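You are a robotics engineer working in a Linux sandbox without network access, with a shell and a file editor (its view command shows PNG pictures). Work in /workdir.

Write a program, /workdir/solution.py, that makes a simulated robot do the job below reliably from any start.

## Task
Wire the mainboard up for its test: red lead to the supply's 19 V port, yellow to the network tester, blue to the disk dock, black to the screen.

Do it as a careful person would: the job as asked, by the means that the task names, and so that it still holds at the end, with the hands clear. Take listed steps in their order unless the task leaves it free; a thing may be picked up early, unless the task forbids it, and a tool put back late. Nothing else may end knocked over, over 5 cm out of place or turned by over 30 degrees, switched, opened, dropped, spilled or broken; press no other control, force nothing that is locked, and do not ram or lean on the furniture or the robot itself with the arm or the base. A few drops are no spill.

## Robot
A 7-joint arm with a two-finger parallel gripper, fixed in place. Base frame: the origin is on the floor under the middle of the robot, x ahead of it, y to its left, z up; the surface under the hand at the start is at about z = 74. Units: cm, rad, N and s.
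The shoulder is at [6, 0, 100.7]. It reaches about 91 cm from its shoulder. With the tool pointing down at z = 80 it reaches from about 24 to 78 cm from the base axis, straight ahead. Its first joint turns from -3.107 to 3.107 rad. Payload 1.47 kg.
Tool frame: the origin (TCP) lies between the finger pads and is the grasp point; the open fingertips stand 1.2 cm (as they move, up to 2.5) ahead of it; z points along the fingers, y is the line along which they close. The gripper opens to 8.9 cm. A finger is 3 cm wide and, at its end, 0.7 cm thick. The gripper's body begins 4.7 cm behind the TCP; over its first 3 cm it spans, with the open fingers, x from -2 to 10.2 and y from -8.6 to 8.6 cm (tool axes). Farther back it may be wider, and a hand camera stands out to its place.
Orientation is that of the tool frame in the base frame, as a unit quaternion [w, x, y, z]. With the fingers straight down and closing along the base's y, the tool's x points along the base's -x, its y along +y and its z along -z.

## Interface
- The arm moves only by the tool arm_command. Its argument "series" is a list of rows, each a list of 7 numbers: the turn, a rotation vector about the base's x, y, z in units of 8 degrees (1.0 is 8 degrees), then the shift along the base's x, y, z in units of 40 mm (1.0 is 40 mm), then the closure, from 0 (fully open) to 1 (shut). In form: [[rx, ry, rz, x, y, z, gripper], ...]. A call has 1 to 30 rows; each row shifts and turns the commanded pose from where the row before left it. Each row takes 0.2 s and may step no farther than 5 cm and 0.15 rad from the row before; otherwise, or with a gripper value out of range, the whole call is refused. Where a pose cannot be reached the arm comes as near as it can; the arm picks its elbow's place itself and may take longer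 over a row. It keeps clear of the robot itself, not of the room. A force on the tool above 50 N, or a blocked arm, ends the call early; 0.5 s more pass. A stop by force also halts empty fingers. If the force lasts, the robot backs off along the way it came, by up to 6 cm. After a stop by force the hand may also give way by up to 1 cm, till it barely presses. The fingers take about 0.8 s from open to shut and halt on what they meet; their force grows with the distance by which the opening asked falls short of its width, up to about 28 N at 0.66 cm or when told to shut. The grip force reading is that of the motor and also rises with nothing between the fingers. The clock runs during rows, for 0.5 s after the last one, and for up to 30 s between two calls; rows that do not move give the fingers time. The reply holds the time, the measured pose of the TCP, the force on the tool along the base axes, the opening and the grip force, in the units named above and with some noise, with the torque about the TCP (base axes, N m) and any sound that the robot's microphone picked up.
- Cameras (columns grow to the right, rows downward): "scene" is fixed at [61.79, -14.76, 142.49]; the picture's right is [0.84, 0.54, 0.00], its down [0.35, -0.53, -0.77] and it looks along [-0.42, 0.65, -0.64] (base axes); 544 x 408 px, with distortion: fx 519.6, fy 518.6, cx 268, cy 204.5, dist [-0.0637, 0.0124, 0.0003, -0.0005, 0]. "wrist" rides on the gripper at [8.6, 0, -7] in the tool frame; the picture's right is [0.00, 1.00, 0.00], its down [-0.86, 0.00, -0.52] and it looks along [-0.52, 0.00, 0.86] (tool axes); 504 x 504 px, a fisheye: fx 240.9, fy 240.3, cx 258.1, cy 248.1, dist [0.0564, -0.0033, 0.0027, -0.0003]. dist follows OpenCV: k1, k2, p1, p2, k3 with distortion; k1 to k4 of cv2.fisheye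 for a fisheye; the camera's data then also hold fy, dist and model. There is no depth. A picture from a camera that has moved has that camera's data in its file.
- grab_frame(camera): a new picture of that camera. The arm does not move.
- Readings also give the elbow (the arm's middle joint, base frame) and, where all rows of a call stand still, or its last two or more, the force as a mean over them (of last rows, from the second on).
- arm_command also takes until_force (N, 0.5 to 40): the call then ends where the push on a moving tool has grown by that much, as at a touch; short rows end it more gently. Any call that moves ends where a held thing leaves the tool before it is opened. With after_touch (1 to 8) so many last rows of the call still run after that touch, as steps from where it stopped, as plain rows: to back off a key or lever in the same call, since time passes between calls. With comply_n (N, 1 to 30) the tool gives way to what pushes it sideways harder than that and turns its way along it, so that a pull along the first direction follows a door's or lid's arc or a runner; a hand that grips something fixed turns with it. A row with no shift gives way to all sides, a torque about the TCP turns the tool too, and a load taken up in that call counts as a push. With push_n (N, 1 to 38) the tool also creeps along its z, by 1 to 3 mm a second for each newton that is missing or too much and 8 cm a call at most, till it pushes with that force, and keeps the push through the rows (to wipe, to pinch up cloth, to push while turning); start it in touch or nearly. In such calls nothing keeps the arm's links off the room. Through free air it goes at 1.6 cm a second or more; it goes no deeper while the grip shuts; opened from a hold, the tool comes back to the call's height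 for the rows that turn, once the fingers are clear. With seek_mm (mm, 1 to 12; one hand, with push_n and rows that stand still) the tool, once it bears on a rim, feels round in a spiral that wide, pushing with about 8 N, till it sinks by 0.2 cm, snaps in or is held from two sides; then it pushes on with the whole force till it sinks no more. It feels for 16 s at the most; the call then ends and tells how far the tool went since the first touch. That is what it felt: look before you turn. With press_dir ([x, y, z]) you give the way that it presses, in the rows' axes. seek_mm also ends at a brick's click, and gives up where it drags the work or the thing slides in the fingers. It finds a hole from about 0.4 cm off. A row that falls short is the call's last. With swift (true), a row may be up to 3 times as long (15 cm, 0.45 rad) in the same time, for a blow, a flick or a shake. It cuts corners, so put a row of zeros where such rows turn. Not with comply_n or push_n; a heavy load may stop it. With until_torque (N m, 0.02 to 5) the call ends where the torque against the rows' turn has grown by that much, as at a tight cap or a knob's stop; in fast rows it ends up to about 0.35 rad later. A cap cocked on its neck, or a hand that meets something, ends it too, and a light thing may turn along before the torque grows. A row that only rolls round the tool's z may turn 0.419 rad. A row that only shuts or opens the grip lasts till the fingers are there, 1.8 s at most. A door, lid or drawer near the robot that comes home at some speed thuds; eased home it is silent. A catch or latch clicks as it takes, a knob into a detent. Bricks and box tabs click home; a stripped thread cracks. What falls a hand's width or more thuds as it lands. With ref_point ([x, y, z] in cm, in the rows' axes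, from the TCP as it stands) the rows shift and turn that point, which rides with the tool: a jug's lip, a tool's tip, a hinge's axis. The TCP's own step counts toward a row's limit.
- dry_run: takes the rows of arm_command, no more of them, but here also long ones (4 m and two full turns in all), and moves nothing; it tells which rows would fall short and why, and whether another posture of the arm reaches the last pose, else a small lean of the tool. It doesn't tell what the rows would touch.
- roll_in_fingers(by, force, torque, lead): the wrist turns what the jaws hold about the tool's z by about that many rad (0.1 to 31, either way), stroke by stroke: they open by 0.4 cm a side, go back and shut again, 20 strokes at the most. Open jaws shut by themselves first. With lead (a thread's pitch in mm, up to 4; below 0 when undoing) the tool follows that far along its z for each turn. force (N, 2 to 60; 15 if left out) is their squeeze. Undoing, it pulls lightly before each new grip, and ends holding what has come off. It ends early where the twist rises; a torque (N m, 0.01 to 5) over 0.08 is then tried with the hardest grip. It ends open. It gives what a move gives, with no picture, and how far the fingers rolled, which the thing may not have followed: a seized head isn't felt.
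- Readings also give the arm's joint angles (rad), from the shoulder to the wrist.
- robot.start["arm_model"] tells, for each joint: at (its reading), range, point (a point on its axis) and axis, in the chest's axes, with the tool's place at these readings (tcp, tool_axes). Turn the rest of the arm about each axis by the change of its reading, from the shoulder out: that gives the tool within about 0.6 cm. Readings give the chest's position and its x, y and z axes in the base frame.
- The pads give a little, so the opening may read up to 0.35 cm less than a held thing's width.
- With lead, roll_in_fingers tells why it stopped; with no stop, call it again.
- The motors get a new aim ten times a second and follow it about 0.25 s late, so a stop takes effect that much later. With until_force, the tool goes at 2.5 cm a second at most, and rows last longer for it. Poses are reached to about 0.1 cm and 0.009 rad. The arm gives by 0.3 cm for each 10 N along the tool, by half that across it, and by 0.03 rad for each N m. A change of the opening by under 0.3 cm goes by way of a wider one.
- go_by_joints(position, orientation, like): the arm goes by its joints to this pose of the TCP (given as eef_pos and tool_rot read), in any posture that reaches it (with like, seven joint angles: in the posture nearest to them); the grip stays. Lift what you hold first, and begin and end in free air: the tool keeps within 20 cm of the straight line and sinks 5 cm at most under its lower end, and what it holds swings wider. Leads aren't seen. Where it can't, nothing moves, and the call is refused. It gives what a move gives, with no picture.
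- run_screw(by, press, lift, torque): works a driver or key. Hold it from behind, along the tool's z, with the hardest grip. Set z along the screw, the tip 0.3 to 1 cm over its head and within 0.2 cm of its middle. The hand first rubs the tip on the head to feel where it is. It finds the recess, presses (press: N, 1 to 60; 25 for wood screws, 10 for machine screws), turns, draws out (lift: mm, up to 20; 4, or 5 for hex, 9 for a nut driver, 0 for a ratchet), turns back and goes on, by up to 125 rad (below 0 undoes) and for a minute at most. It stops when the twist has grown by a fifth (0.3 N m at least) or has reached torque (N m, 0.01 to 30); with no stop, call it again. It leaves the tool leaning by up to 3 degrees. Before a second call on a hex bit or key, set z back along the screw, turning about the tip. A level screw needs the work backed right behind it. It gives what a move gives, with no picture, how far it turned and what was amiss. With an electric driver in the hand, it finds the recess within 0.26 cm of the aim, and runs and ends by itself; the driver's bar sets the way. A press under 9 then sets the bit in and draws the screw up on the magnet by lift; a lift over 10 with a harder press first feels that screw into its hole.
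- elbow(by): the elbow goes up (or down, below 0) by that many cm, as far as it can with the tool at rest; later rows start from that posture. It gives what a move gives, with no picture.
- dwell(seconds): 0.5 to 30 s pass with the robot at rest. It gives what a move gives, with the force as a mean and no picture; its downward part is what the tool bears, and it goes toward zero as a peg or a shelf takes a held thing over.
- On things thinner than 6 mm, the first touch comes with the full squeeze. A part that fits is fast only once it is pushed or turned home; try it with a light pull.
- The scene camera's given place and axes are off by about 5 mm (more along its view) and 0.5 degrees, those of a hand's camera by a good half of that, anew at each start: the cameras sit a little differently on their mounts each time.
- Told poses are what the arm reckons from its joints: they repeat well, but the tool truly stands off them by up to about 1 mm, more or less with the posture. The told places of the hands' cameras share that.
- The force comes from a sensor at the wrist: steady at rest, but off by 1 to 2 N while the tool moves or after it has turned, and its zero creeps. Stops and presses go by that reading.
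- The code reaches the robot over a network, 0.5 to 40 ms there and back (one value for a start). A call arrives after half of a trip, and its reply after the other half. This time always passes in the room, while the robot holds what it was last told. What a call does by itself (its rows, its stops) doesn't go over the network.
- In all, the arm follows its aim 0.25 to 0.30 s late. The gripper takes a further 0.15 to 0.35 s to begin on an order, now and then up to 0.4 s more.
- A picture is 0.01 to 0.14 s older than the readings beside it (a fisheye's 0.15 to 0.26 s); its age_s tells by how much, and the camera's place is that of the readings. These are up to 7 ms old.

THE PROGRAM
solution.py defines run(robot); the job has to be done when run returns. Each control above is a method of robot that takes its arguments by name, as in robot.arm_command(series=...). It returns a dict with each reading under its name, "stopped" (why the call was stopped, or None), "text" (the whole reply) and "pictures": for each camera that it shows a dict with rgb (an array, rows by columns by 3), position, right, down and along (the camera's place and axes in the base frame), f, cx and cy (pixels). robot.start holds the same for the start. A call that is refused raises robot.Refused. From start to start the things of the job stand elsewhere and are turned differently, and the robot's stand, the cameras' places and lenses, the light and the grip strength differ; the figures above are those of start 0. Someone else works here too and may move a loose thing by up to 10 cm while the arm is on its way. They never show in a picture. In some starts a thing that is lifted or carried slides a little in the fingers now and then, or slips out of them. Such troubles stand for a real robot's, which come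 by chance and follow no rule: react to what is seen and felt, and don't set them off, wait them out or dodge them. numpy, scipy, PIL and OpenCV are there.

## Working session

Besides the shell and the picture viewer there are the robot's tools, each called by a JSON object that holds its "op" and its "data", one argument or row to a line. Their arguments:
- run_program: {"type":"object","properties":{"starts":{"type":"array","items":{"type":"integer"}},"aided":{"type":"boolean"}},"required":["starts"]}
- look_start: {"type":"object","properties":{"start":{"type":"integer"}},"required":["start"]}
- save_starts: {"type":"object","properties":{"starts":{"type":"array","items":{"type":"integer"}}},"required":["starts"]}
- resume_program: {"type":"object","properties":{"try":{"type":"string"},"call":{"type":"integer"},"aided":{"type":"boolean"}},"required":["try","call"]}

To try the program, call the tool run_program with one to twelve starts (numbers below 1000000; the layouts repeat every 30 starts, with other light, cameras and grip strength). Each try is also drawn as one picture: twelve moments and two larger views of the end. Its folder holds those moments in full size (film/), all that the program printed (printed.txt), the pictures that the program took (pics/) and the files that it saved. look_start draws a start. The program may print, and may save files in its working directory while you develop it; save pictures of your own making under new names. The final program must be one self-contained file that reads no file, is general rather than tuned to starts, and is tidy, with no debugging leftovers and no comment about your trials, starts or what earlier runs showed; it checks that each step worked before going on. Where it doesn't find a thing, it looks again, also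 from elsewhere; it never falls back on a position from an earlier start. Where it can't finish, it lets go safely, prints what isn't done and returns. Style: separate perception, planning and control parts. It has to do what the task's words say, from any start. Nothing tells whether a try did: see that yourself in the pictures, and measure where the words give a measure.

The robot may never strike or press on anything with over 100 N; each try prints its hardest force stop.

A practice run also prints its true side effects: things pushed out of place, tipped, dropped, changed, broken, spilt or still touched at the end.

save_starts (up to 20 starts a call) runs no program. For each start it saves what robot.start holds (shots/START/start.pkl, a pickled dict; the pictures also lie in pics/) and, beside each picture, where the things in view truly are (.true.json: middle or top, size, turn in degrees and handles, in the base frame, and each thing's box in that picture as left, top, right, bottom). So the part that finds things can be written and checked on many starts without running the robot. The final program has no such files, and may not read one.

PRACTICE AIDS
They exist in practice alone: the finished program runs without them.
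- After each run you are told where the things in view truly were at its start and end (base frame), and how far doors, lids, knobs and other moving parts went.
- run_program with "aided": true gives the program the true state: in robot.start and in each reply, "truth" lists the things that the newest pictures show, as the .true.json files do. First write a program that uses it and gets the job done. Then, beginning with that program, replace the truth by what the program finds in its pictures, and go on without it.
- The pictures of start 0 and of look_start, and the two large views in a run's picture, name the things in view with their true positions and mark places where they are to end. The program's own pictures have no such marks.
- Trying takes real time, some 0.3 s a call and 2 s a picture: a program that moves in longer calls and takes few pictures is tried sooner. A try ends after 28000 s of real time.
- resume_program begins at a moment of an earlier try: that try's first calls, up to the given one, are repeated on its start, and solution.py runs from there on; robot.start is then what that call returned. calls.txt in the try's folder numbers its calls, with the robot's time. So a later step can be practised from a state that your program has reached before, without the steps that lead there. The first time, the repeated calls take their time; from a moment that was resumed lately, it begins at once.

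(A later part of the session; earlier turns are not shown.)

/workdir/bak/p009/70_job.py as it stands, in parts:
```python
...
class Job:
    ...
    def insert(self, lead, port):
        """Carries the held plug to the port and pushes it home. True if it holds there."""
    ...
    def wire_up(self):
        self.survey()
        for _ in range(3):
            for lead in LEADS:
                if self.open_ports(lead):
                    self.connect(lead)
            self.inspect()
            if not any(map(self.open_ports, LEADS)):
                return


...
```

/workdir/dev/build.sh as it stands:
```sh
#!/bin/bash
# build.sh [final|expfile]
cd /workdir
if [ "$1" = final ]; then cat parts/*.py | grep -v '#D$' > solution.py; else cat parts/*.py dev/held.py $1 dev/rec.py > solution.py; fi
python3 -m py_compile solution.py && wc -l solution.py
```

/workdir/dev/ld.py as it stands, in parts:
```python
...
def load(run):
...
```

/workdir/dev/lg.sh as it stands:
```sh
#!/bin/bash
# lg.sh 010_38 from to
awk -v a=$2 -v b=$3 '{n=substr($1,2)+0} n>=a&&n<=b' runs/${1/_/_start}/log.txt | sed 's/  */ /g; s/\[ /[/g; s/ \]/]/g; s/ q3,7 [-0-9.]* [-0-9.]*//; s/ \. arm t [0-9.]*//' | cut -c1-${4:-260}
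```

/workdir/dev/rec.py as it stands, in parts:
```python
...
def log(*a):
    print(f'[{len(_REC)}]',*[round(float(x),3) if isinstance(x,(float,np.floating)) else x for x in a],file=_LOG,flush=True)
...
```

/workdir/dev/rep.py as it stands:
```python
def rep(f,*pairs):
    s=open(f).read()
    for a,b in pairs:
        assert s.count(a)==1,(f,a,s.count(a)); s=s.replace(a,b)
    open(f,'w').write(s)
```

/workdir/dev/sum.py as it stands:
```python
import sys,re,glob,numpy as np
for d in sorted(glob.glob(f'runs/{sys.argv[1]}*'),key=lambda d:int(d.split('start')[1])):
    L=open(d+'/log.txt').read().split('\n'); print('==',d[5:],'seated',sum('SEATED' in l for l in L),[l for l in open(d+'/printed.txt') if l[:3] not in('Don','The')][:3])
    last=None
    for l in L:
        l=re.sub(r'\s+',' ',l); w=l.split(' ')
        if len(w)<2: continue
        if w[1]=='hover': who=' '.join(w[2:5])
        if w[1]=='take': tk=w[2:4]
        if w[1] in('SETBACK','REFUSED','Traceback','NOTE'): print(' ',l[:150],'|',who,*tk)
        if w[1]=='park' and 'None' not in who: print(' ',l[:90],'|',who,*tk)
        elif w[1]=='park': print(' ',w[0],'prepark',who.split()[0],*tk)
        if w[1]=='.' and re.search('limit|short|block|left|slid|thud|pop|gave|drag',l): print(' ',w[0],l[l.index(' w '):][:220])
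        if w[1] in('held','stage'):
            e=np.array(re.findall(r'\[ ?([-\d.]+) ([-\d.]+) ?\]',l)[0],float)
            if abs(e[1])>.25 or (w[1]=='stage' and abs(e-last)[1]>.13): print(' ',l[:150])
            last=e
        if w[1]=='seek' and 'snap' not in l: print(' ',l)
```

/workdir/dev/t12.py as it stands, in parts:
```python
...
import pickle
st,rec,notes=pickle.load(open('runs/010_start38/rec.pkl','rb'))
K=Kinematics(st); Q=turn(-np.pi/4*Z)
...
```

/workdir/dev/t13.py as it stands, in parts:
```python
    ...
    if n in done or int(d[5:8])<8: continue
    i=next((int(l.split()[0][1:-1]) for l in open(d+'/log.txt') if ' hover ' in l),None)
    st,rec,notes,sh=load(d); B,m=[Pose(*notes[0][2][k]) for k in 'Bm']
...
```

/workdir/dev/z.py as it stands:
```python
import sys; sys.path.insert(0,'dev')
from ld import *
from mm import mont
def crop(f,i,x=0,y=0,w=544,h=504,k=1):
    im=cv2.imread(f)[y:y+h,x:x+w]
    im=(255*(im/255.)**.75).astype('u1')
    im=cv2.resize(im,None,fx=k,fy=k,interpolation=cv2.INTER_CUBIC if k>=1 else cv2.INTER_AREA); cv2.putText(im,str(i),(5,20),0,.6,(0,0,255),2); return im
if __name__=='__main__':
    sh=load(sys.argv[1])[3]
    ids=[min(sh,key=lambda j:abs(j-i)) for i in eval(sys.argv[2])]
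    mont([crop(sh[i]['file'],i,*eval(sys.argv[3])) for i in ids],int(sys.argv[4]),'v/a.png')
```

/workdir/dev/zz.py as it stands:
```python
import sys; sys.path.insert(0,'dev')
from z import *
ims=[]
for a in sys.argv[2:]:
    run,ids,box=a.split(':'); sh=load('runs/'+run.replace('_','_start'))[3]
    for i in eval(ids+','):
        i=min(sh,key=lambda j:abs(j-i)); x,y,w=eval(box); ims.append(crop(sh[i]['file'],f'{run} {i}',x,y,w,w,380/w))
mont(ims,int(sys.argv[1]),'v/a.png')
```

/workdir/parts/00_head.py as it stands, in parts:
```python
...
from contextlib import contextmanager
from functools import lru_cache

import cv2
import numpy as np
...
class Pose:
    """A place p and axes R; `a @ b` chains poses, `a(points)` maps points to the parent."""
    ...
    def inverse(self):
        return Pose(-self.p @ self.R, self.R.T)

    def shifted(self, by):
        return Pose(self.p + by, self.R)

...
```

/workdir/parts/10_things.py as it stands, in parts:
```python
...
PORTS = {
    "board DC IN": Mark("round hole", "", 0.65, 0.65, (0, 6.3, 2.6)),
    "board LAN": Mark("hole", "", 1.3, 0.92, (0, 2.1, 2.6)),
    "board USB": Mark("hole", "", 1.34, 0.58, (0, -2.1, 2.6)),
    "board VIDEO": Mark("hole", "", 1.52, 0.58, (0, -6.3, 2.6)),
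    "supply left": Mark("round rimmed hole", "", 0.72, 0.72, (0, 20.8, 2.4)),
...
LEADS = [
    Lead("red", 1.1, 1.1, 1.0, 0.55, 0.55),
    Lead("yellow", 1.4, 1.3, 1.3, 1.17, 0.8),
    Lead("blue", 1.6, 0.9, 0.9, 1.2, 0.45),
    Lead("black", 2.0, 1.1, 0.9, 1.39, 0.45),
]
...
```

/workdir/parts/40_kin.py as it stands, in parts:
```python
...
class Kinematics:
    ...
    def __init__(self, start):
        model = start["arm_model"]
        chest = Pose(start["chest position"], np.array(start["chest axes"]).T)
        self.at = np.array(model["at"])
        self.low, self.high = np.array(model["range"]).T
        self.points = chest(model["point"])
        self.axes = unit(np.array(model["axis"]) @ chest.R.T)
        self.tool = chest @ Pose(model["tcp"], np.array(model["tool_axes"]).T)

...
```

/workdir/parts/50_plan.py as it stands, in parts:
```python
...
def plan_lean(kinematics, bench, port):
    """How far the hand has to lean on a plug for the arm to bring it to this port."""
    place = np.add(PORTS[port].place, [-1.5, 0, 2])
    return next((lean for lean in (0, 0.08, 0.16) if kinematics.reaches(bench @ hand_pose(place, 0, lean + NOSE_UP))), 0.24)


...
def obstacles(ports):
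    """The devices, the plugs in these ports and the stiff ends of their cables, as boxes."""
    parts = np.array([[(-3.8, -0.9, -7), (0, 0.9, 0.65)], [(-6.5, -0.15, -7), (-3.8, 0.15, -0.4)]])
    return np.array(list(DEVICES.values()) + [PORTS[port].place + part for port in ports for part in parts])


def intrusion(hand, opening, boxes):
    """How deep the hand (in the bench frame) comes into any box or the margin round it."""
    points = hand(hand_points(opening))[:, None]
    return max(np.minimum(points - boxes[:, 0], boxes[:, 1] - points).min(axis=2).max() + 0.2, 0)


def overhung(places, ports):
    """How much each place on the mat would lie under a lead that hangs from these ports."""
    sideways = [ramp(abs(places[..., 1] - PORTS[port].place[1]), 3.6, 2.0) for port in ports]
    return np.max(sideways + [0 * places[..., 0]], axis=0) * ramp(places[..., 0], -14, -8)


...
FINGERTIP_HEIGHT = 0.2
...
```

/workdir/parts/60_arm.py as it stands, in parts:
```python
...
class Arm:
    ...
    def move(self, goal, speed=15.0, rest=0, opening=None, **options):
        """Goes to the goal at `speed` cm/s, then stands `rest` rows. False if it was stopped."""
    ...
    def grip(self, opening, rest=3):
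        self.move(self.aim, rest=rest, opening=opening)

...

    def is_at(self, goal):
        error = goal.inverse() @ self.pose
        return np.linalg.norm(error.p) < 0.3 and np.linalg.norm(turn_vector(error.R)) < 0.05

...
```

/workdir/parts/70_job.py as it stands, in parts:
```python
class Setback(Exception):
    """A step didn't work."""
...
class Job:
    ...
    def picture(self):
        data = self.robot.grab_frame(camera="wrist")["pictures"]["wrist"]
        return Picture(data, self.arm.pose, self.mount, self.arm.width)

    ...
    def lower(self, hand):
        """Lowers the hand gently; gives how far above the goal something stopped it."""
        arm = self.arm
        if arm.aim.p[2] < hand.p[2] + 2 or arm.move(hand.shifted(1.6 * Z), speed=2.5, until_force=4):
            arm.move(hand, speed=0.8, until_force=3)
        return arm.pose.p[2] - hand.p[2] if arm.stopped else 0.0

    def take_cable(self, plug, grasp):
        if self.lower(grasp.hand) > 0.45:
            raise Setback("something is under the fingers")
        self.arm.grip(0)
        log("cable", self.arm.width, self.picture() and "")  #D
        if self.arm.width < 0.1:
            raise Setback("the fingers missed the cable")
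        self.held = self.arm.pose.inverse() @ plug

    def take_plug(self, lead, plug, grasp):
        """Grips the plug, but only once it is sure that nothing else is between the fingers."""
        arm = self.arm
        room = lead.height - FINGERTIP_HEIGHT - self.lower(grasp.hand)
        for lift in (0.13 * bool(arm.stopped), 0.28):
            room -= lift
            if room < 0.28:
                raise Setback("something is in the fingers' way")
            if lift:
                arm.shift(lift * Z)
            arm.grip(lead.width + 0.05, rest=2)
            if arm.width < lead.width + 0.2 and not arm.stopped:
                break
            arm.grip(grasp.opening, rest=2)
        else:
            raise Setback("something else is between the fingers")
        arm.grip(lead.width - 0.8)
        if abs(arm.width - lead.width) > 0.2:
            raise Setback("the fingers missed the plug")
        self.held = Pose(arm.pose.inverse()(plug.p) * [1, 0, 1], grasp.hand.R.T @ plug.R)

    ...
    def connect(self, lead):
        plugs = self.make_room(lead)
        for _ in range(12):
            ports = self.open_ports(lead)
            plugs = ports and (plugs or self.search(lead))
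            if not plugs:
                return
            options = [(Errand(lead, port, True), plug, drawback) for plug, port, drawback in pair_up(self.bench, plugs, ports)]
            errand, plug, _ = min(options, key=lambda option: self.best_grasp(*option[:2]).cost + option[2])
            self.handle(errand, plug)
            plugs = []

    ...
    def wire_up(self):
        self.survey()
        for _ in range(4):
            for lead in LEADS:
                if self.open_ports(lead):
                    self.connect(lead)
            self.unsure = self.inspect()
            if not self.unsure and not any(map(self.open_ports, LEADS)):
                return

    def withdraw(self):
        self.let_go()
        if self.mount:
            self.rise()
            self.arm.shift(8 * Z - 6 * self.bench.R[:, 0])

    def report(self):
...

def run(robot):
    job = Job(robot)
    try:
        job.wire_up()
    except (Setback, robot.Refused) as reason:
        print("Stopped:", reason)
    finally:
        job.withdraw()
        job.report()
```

```bash
cd /workdir && cat > /tmp/e.py <<'E'
import sys; sys.path.insert(0,'dev')
from rep import rep
rep('parts/50_plan.py',
('''def overhung(places, ports):''','''def room_to_spread(bench, grasp, seated):
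    """The wider openings, step by step, that the hand can take at a grasp without touching a device or a seated plug."""
    hand, boxes = bench.inverse() @ grasp.hand, obstacles(seated)
    return takewhile(lambda opening: intrusion(hand, opening, boxes) < 0.1, grasp.opening + 0.6 * np.arange(1, 6))


def overhung(places, ports):'''))
rep('parts/00_head.py',('from functools import lru_cache\n','from functools import lru_cache\nfrom itertools import takewhile\n'))
rep('parts/60_arm.py',
('''    def is_at(self, goal):''','''    def spread(self, openings):
        """Opens the fingers step by step while they bear lightly on what is under them."""
        for opening in openings:
            self.move(self.aim, rest=2, opening=opening, push_n=3)
        self.aim = self.pose

    def is_at(self, goal):'''))
rep('parts/70_job.py',
('''    def take_cable(self, plug, grasp):
        if self.lower(grasp.hand) > 0.45:
            raise Setback("something is under the fingers")
''','''    def reach_down(self, grasp, leeway):
        """Lowers the fingers for a grasp, sweeping aside what they come down on; gives the leeway left."""
        left = leeway - self.lower(grasp.hand)
        if left < 0:
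            self.arm.spread(room_to_spread(self.bench, grasp, self.seated))
            self.arm.move(grasp.hand.shifted(2.5 * Z), speed=5)
            self.arm.grip(grasp.opening)
            log("NOTE swept", leeway - left, self.picture() and "")  #D
            left = leeway - self.lower(grasp.hand)
        if left < 0:
            raise Setback("something is in the fingers' way")
        return left

    def take_cable(self, plug, grasp):
        self.reach_down(grasp, 0.45)
'''),
('''        room = lead.height - FINGERTIP_HEIGHT - self.lower(grasp.hand)
        for lift in (0.13 * bool(arm.stopped), 0.28):
            room -= lift
            if room < 0.28:
                raise Setback("something is in the fingers' way")
''','''        leeway = self.reach_down(grasp, lead.height - FINGERTIP_HEIGHT - 0.28)
        for lift in (0.13 * bool(arm.stopped), 0.28):
            leeway -= lift
            if leeway < 0:
                raise Setback("something is under the fingers")
'''))
E
python3 /tmp/e.py
cat > dev/mkres.py <<'E'
# mkres.py 014_108 CALL "python statement" -> dev/exp7.py : goes on with the job from a call of an earlier run
import sys,pickle,numpy as np
d='runs/'+sys.argv[1].replace('_','_start'); n=int(sys.argv[2])
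st,rec,notes=pickle.load(open(d+'/rec.pkl','rb'))
seated=[l.split('SEATED ')[1].split(' [')[0] for l in open(d+'/log.txt') if ' SEATED ' in l and int(l.split()[0][1:-1])<=n]
B,m=[[np.array(x).tolist() for x in notes[0][2][k]] for k in 'Bm']
am={k:np.array(v).tolist() if not isinstance(v,str) else v for k,v in st['arm_model'].items()}
open('dev/exp7.py','w').write(f'''
def run(robot):
    robot.start=dict({ {k:rec[n-2][2][k] for k in ('tool_rot','eef_pos','ft_force','width','joint angles','stopped','chest position','chest axes')} if 'eef_pos' not in rec[n-1][2] else {} },**robot.start); robot.start['arm_model']={am}
    J=Job(robot); J.bench=Pose(*{B}); J.mount=Pose(*{m})
    J.ports={{"red": ["board DC IN","supply left"], "yellow": ["board LAN", "tester LAN"],"blue": ["board USB", "dock USB"], "black": ["board VIDEO", "screen VIDEO"]}}
    J.leans={{port: plan_lean(J.arm.kinematics, J.bench, port) for port in PORTS}}
    J.seated={{p:None for p in {seated}}}
    {sys.argv[3]}
    J.withdraw(); J.report()
''')
E
python3 dev/mkres.py 014_108 209 "J.connect(LEADS[2])" && dev/build.sh dev/exp7.py
```

```text
1382 solution.py
```

{"op": "resume_program", "data": {
  "try": "014_start108",
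  "call": 209
}}

```text
start 108: the program ran to its end; ended at 501 s after 120 calls; force stops 0; side effects: none; picture: runs/015_start108/film.png
truly, at the start (base frame, cm): red lead middle [25.7, 33.2, 74.3]; red plug middle [27.4, 44.4, 74.5], turned -25.0 degrees; red plug middle [33.0, 41.8, 74.5], turned -25.0 degrees; yellow lead middle [33.9, 28.5, 74.3]; yellow plug middle [38.4, 39.2, 74.6], turned -39.0 degrees; yellow plug middle [43.2, 35.3, 74.6], turned -39.0 degrees; blue lead middle [42.6, 17.3, 74.3]; blue plug middle [46.4, 28.0, 74.4], turned -36.0 degrees; blue plug middle [51.5, 24.3, 74.5], turned -35.0 degrees; black lead middle [47.0, 18.0, 74.4]; black plug middle [57.1, 22.9, 74.5], turned -77.0 degrees; black plug middle [58.3, 17.1, 74.5], turned -81.0 degrees
truly, at the end (base frame, cm): red lead middle [29.8, 37.8, 75.3]; red plug middle [32.0, 50.4, 76.4], turned -45.0 degrees; red plug middle [42.3, 40.1, 76.6], turned -45.0 degrees; yellow lead middle [33.9, 36.0, 76.8]; yellow plug middle [39.3, 46.9, 81.4], turned -45.0 degrees; yellow plug middle [45.4, 37.3, 76.6], turned -45.0 degrees; blue lead middle [44.3, 23.0, 75.3]; blue plug middle [48.2, 34.2, 76.6], turned -45.0 degrees; blue plug middle [56.1, 26.3, 76.4], turned -45.0 degrees; black lead middle [45.3, 16.0, 74.4]; black plug middle [49.9, 27.1, 74.5], turned -44.0 degrees; black plug middle [58.0, 17.0, 74.5], turned -70.0 degrees
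The blue lead: something is in the fingers' way.
The blue lead: something is in the fingers' way.
The blue lead: something is in the fingers' way.
The blue lead: something is in the fingers' way.
Done: the red lead joins board DC IN and supply left.
Done: the yellow lead joins board LAN and tester LAN.
Done: the blue lead joins board USB and dock USB.
Not done: the black lead isn't plugged in at board VIDEO or screen VIDEO.
```

```bash
cd /workdir && python3 dev/sum.py 015 | cut -c1-150; dev/lg.sh 015_108 7 19 180; grep -n "take " runs/015_start108/log.txt; ids=$(grep "swept" runs/015_start108/log.txt | sed 's/\[\([0-9]*\)\].*/\1/' | tr '\n' ,); ids2=$(grep " take " runs/015_start108/log.txt | sed 's/\[\([0-9]*\)\].*/\1/' | tr '\n' ,); python3 dev/zz.py 4 "015_108:*sorted([$ids$ids2]):120,100,270"
```

```text
== 015_start108 seated 1 ["Not done: the black lead isn't plugged in at board VIDEO or screen VIDEO.\n"]
  [16] NOTE swept 0.546  | blue dock USB 2.685 8.0
  [18] SETBACK something is in the fingers' way | blue dock USB 2.685 8.0
  [31] NOTE swept 0.916  | blue dock USB 3.352 1.1
  [33] SETBACK something is in the fingers' way | blue dock USB 3.352 1.1
  [51] NOTE swept 0.556  | blue dock USB 3.833 9.0
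  [53] SETBACK something is in the fingers' way | blue dock USB 3.833 9.0
  [68] NOTE swept 0.936  | blue dock USB 3.4 1.9
  [70] SETBACK something is in the fingers' way | blue dock USB 3.4 1.9
  [83] NOTE swept 0.666  | blue dock USB 4.226 1.1
  [87] park [-3.945 -4.496 0.414] [ -5.405 -12.136 0.45 ] | blue dock USB 4.226 1.1
[7] d [0. 0. -6.4] p [47.85 -16.47 77.85] F [-0. 0.3 0.2] M [-0.04 -0. 0.] w 1.39 {'until_force': 4} 
[8] d [0. 0. -1.6] p [47.86 -16.49 76.81] F [-0.1 0.1 1.] M [0.01 0.02 0.] w 1.39 {'until_force': 3} stopped in row 10: force
[9] d [0. 0. 0.] p [47.82 -16.45 76.47] F [-0. 0.1 -0.1] M [-0.01 -0.03 -0.01] w 1.99 {'push_n': 3} 
[10] d [0. 0. 0.] p [47.93 -16.57 76.45] F [0. -1.1 2.8] M [-0.04 0.03 0.01] w 2.59 {'push_n': 3} 
[11] d [0. 0. 0.] p [47.96 -16.57 76.42] F [-0.2 -1.1 3.2] M [-0.04 0.04 0.] w 3.19 {'push_n': 3} 
[12] d [0. 0. 0.] p [47.85 -16.45 76.37] F [0.4 -0.7 2.8] M [0.04 0.05 0.01] w 3.79 {'push_n': 3} 
[13] d [0. 0. 0.] p [47.86 -16.49 76.29] F [0.1 -0.9 2.5] M [0.07 0.03 0.] w 4.39 {'push_n': 3} 
[14] d [-0.02 0.03 2.47] p [47.77 -16.46 78.64] F [0.1 0.1 0.1] M [-0.02 0.02 0.] w 4.39 
[15] d [0. 0. 0.] p [47.79 -16.47 78.65] F [0. -0. -0.] M [0.01 0.02 0.] w 1.39 
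[16] NOTE swept 0.546 
[17] d [0. 0. -0.9] p [47.82 -16.45 77.71] F [0. 0. -0.1] M [0.01 -0.01 0.] w 1.39 {'until_force': 4} 
[18] d [0. 0. -1.6] p [47.83 -16.52 76.81] F [-0.4 0.1 1.3] M [0. -0.01 0.] w 1.39 {'until_force': 3} stopped in row 9: force
[18] SETBACK something is in the fingers' way
[19] d [0. 0.01 6.] p [47.79 -16.49 82.74] F [0. -0.4 0.1] M [0.06 0.01 -0.01] w 1.39 
11:[5] take 2.685 8.0 1.4 False
35:[25] take 3.352 1.1 2.2 False
54:[40] take 3.833 9.0 1.4 False
78:[60] take 3.4 1.9 2.2 True
99:[77] take 4.226 1.1 2.2 False
124:[98] take 0.0 1.9 2.7 TrueTraceback (most recent call last):
  File "/workdir/dev/zz.py", line 6, in <module>
    for i in eval(ids+','):
             ~~~~^^^^^^^^^
  File "<string>", line 1
    *sorted([16,31,51,68,83,5,25,40,60,77,98,]),
    ^
SyntaxError: invalid syntax
```

View /workdir/v/a.png

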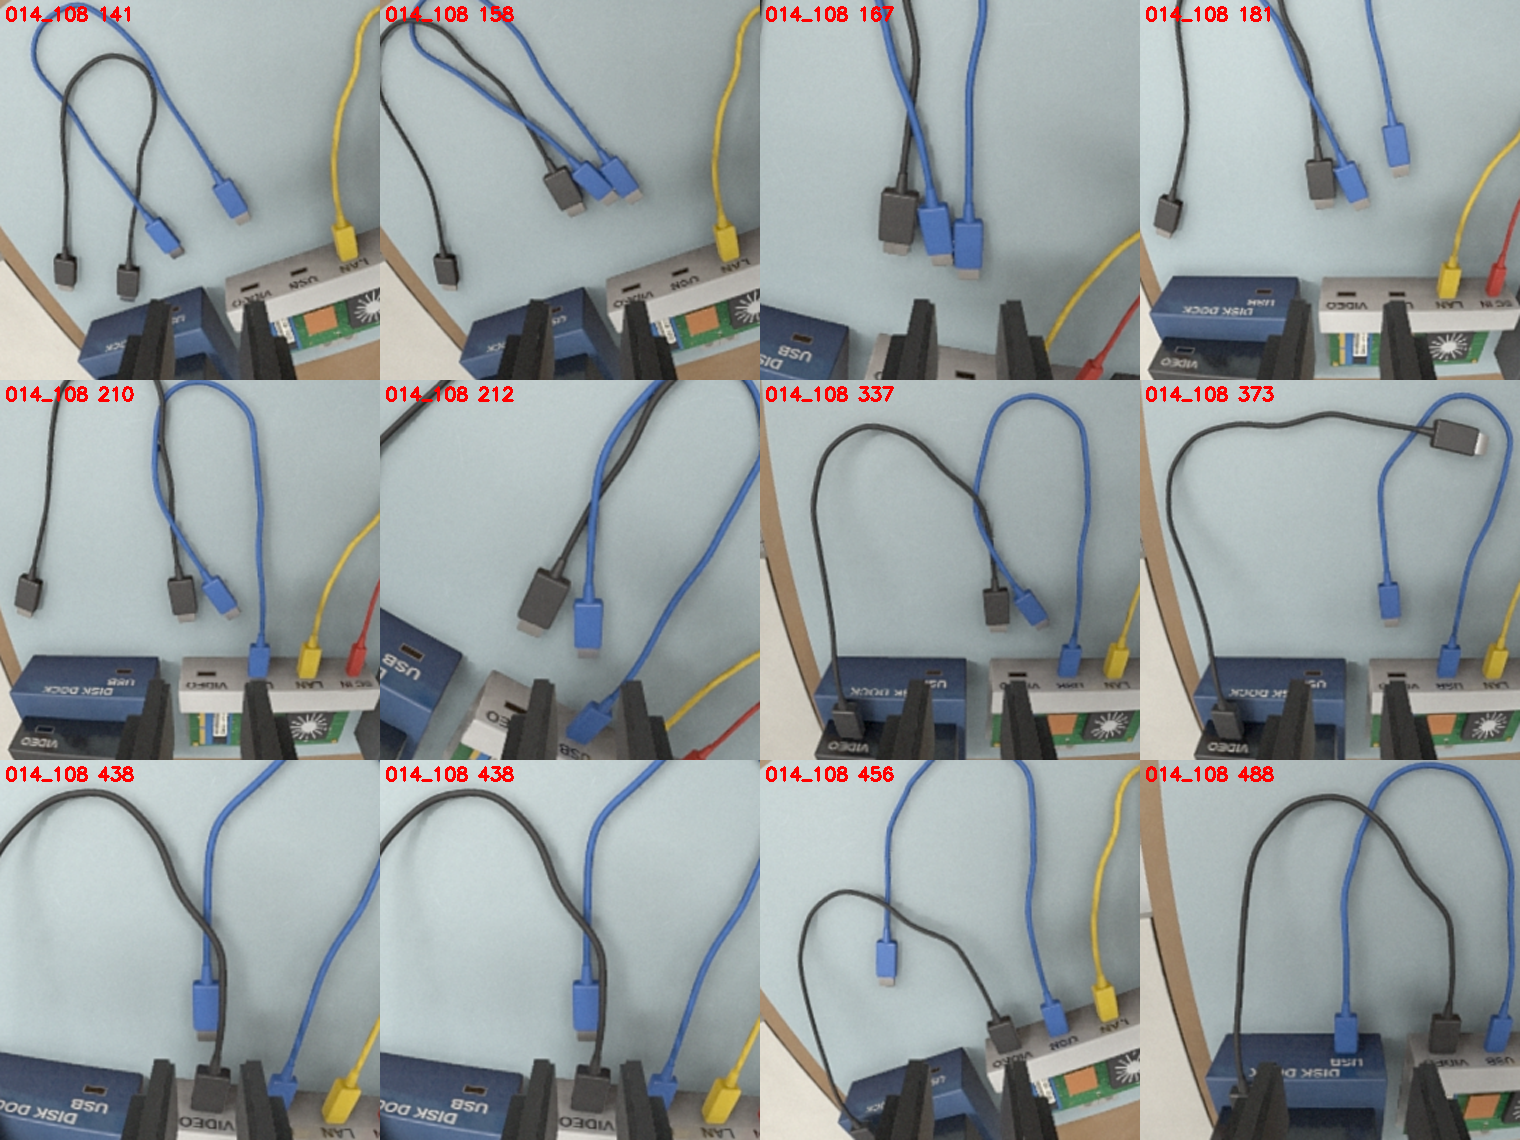

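```bash
cd /workdir && dev/lg.sh 015_108 28 33 150; dev/lg.sh 015_108 63 70 150; python3 dev/zz.py 4 "015_108:5,16,25,31,60,68,77,83:150,110,220"
```

```text
[28] d [0. 0. -1.6] p [54.37 -12.88 77.53] F [-0.1 0.3 1.1] M [-0.01 0.01 0.] w 2.21 {'until_force': 3} stopped in row 7: force
[29] d [-0.04 0.01 1.58] p [54.31 -12.84 79.1] F [0.3 0.1 -0.2] M [-0.02 0.04 0.] w 2.21 
[30] d [0. 0. 0.] p [54.31 -12.87 79.1] F [0.2 -0.2 -0.] M [0.03 0.03 -0.01] w 2.21 
[31] NOTE swept 0.916 
[32] d [0. 0. -0.9] p [54.33 -12.86 78.15] F [0.1 -0.1 0.] M [0.01 0.01 0.01] w 2.21 {'until_force': 4} 
[33] d [0. 0. -1.6] p [54.35 -12.86 77.51] F [-0.2 0.1 0.6] M [0.01 -0.02 -0.01] w 2.21 {'until_force': 3} stopped in row 7: force
[33] SETBACK something is in the fingers' way
[63] d [0. 0. -1.6] p [54.1 -13.3 77.55] F [-0.1 0.2 0.2] M [-0.04 0.02 0.] w 2.16 {'until_force': 3} stopped in row 7: force
[64] d [0. 0. 0.] p [54.15 -13.31 77.52] F [-1. 0.5 3.2] M [-0.08 0.04 -0.02] w 2.76 {'push_n': 3} 
[65] d [0. 0. 0.] p [54.11 -13.29 77.44] F [-0.5 1. 2.4] M [-0.06 -0.01 -0.01] w 3.36 {'push_n': 3} 
[66] d [-0.05 0.02 1.67] p [53.97 -13.31 78.94] F [0. 0. 0.1] M [-0.01 -0.01 0.] w 3.36 
[67] d [0. 0. 0.] p [53.97 -13.31 78.94] F [0.1 0.1 0.] M [-0.01 0.01 -0.01] w 2.16 
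[68] NOTE swept 0.936 
[69] d [0. 0. -0.9] p [54.05 -13.24 78.09] F [-0.1 0.1 -0.1] M [-0.01 -0.01 0.] w 2.16 {'until_force': 4} 
[70] d [0. 0. -1.6] p [54.09 -13.27 77.54] F [-0.4 -0.1 0.2] M [0.01 -0.03 0.] w 2.16 {'until_force': 3} stopped in row 6: force
[70] SETBACK something is in the fingers' way
```

View /workdir/v/a.png

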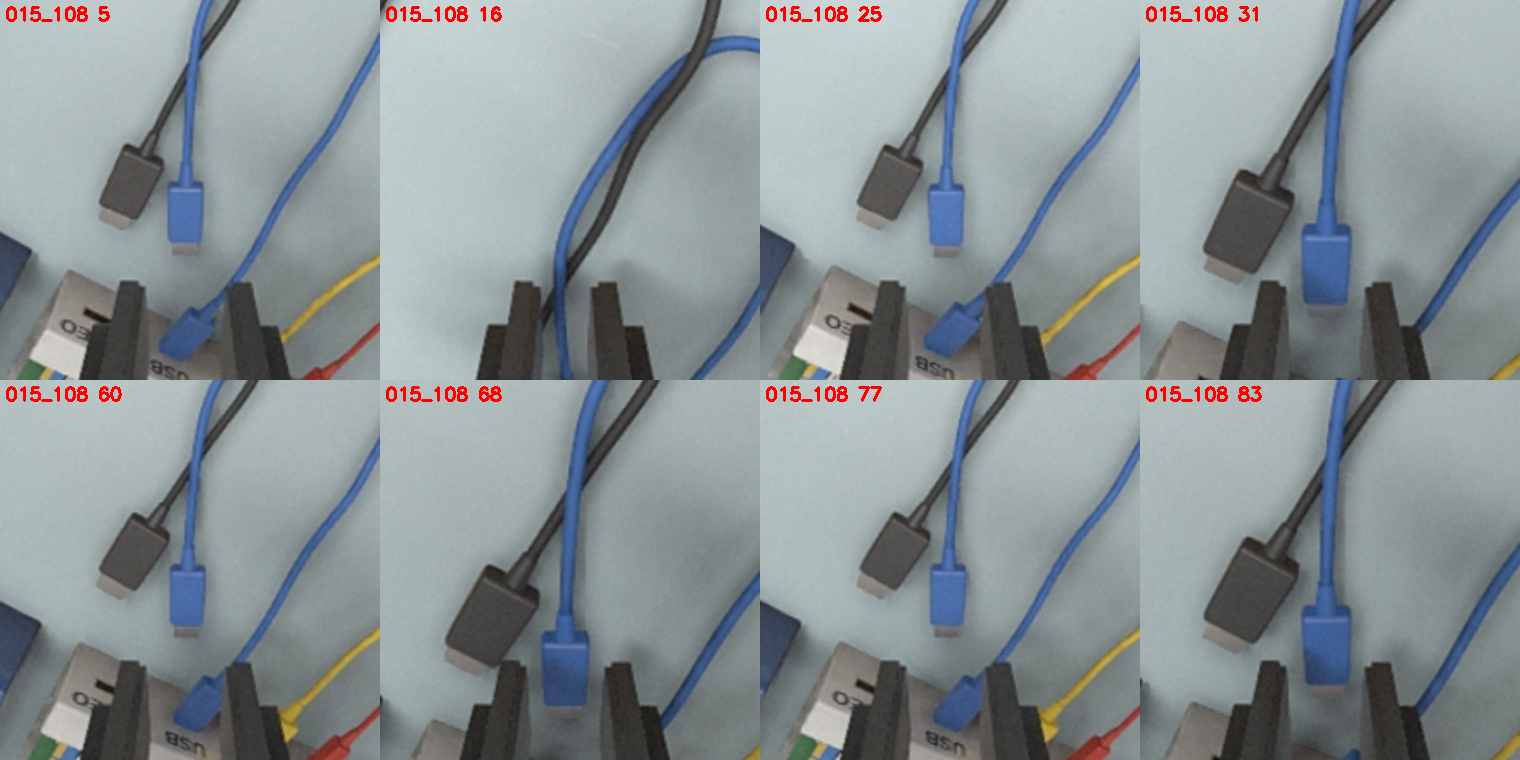

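```bash
cd /workdir && cat > /tmp/e2.py <<'E'
import sys; sys.path.insert(0,'dev')
import rep as R
orig=R.rep
R.rep=lambda f,*pairs: orig(f,*[(b,a) for a,b in pairs])
exec(open('/tmp/e.py').read())
orig('parts/70_job.py',('self.lower(grasp.hand) > 0.45','self.lower(grasp.hand) > 0.72'))
E
python3 /tmp/e2.py && dev/build.sh dev/exp7.py; python3 dev/zz.py 4 014_102:16,33,60,62,96,112,128,293:110,60,270
```

```text
1357 solution.py
```

View /workdir/v/a.png

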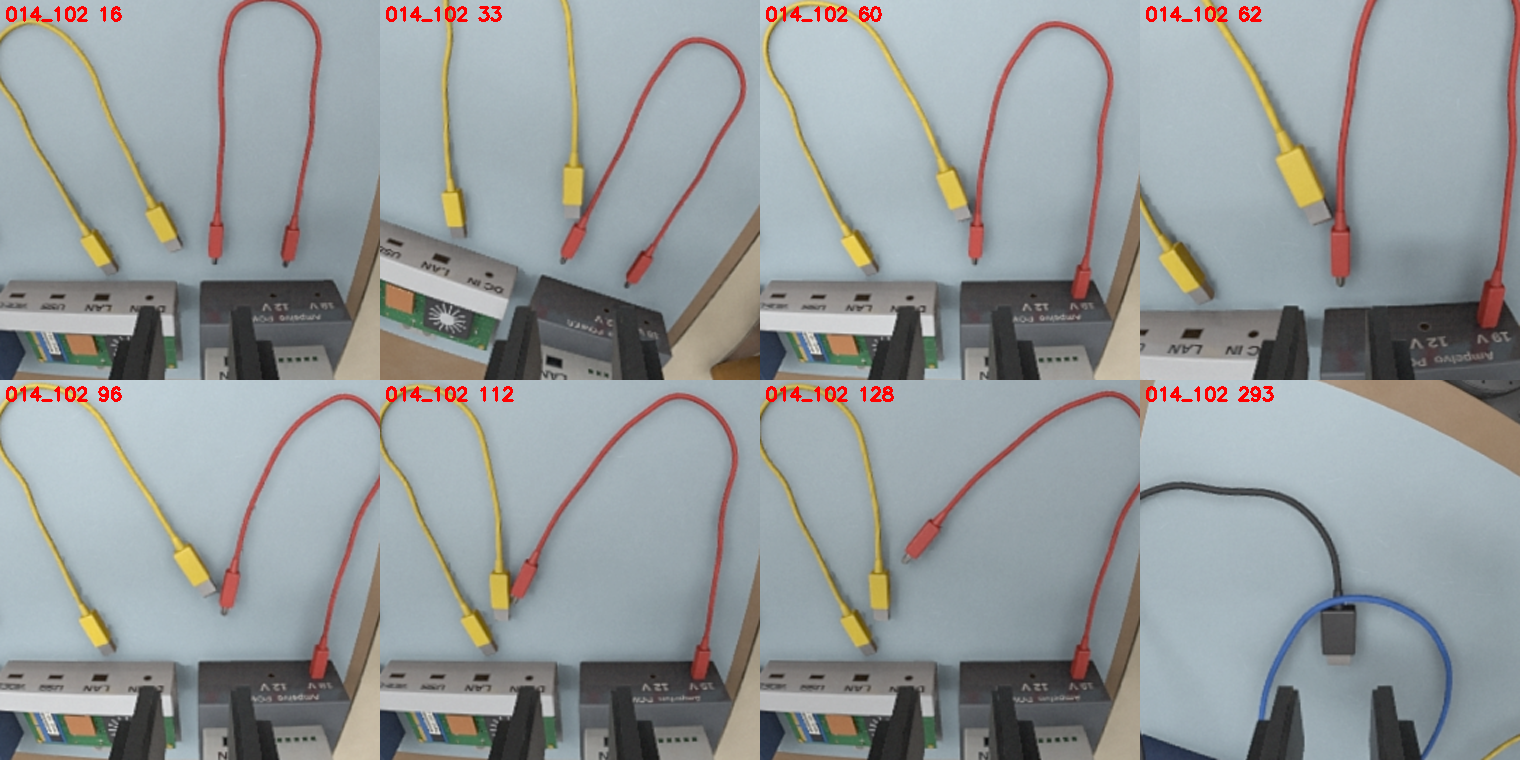

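{"op": "resume_program", "data": {
  "try": "014_start108",
  "call": 209
}}

```text
start 108: the program ran to its end; ended at 400 s after 43 calls; force stops 0; side effects: none; picture: runs/016_start108/film.png
truly, at the start (base frame, cm): red lead middle [25.7, 33.2, 74.3]; red plug middle [27.4, 44.4, 74.5], turned -25.0 degrees; red plug middle [33.0, 41.8, 74.5], turned -25.0 degrees; yellow lead middle [33.9, 28.5, 74.3]; yellow plug middle [38.4, 39.2, 74.6], turned -39.0 degrees; yellow plug middle [43.2, 35.3, 74.6], turned -39.0 degrees; blue lead middle [42.6, 17.3, 74.3]; blue plug middle [46.4, 28.0, 74.4], turned -36.0 degrees; blue plug middle [51.5, 24.3, 74.5], turned -35.0 degrees; black lead middle [47.0, 18.0, 74.4]; black plug middle [57.1, 22.9, 74.5], turned -77.0 degrees; black plug middle [58.3, 17.1, 74.5], turned -81.0 degrees
truly, at the end (base frame, cm): red lead middle [29.8, 37.8, 75.3]; red plug middle [32.0, 50.4, 76.4], turned -45.0 degrees; red plug middle [42.3, 40.1, 76.6], turned -45.0 degrees; yellow lead middle [33.9, 36.0, 76.8]; yellow plug middle [39.3, 46.9, 81.4], turned -45.0 degrees; yellow plug middle [45.4, 37.3, 76.6], turned -45.0 degrees; blue lead middle [44.6, 22.9, 75.2]; blue plug middle [48.2, 34.2, 76.6], turned -45.0 degrees; blue plug middle [56.1, 26.3, 76.3], turned -45.0 degrees; black lead middle [45.7, 15.1, 74.4]; black plug middle [50.8, 25.8, 74.5], turned -47.0 degrees; black plug middle [58.0, 17.0, 74.5], turned -67.0 degrees
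Done: the red lead joins board DC IN and supply left.
Done: the yellow lead joins board LAN and tester LAN.
Done: the blue lead joins board USB and dock USB.
Not done: the black lead isn't plugged in at board VIDEO or screen VIDEO.
```

```bash
cd /workdir && sed -i 's/for _ in range(12):/for _ in range(15):/; s/        for _ in range(4):\n            for lead/XX/' parts/70_job.py && python3 - <<'E'
import sys; sys.path.insert(0,'dev')
from rep import rep
rep('parts/70_job.py',('''        for _ in range(4):
            for lead in LEADS:''','''        for _ in range(3):
            for lead in LEADS:'''))
E
dev/build.sh; cp -r parts bak/p017; python3 -c "print([s%30 for s in (5011,7023,9034,12037,20021,30014,45015,60016,90017,120019,300018,600012)])"
```

```text
1348 solution.py
[1, 3, 4, 7, 11, 14, 15, 16, 17, 19, 18, 12]
```

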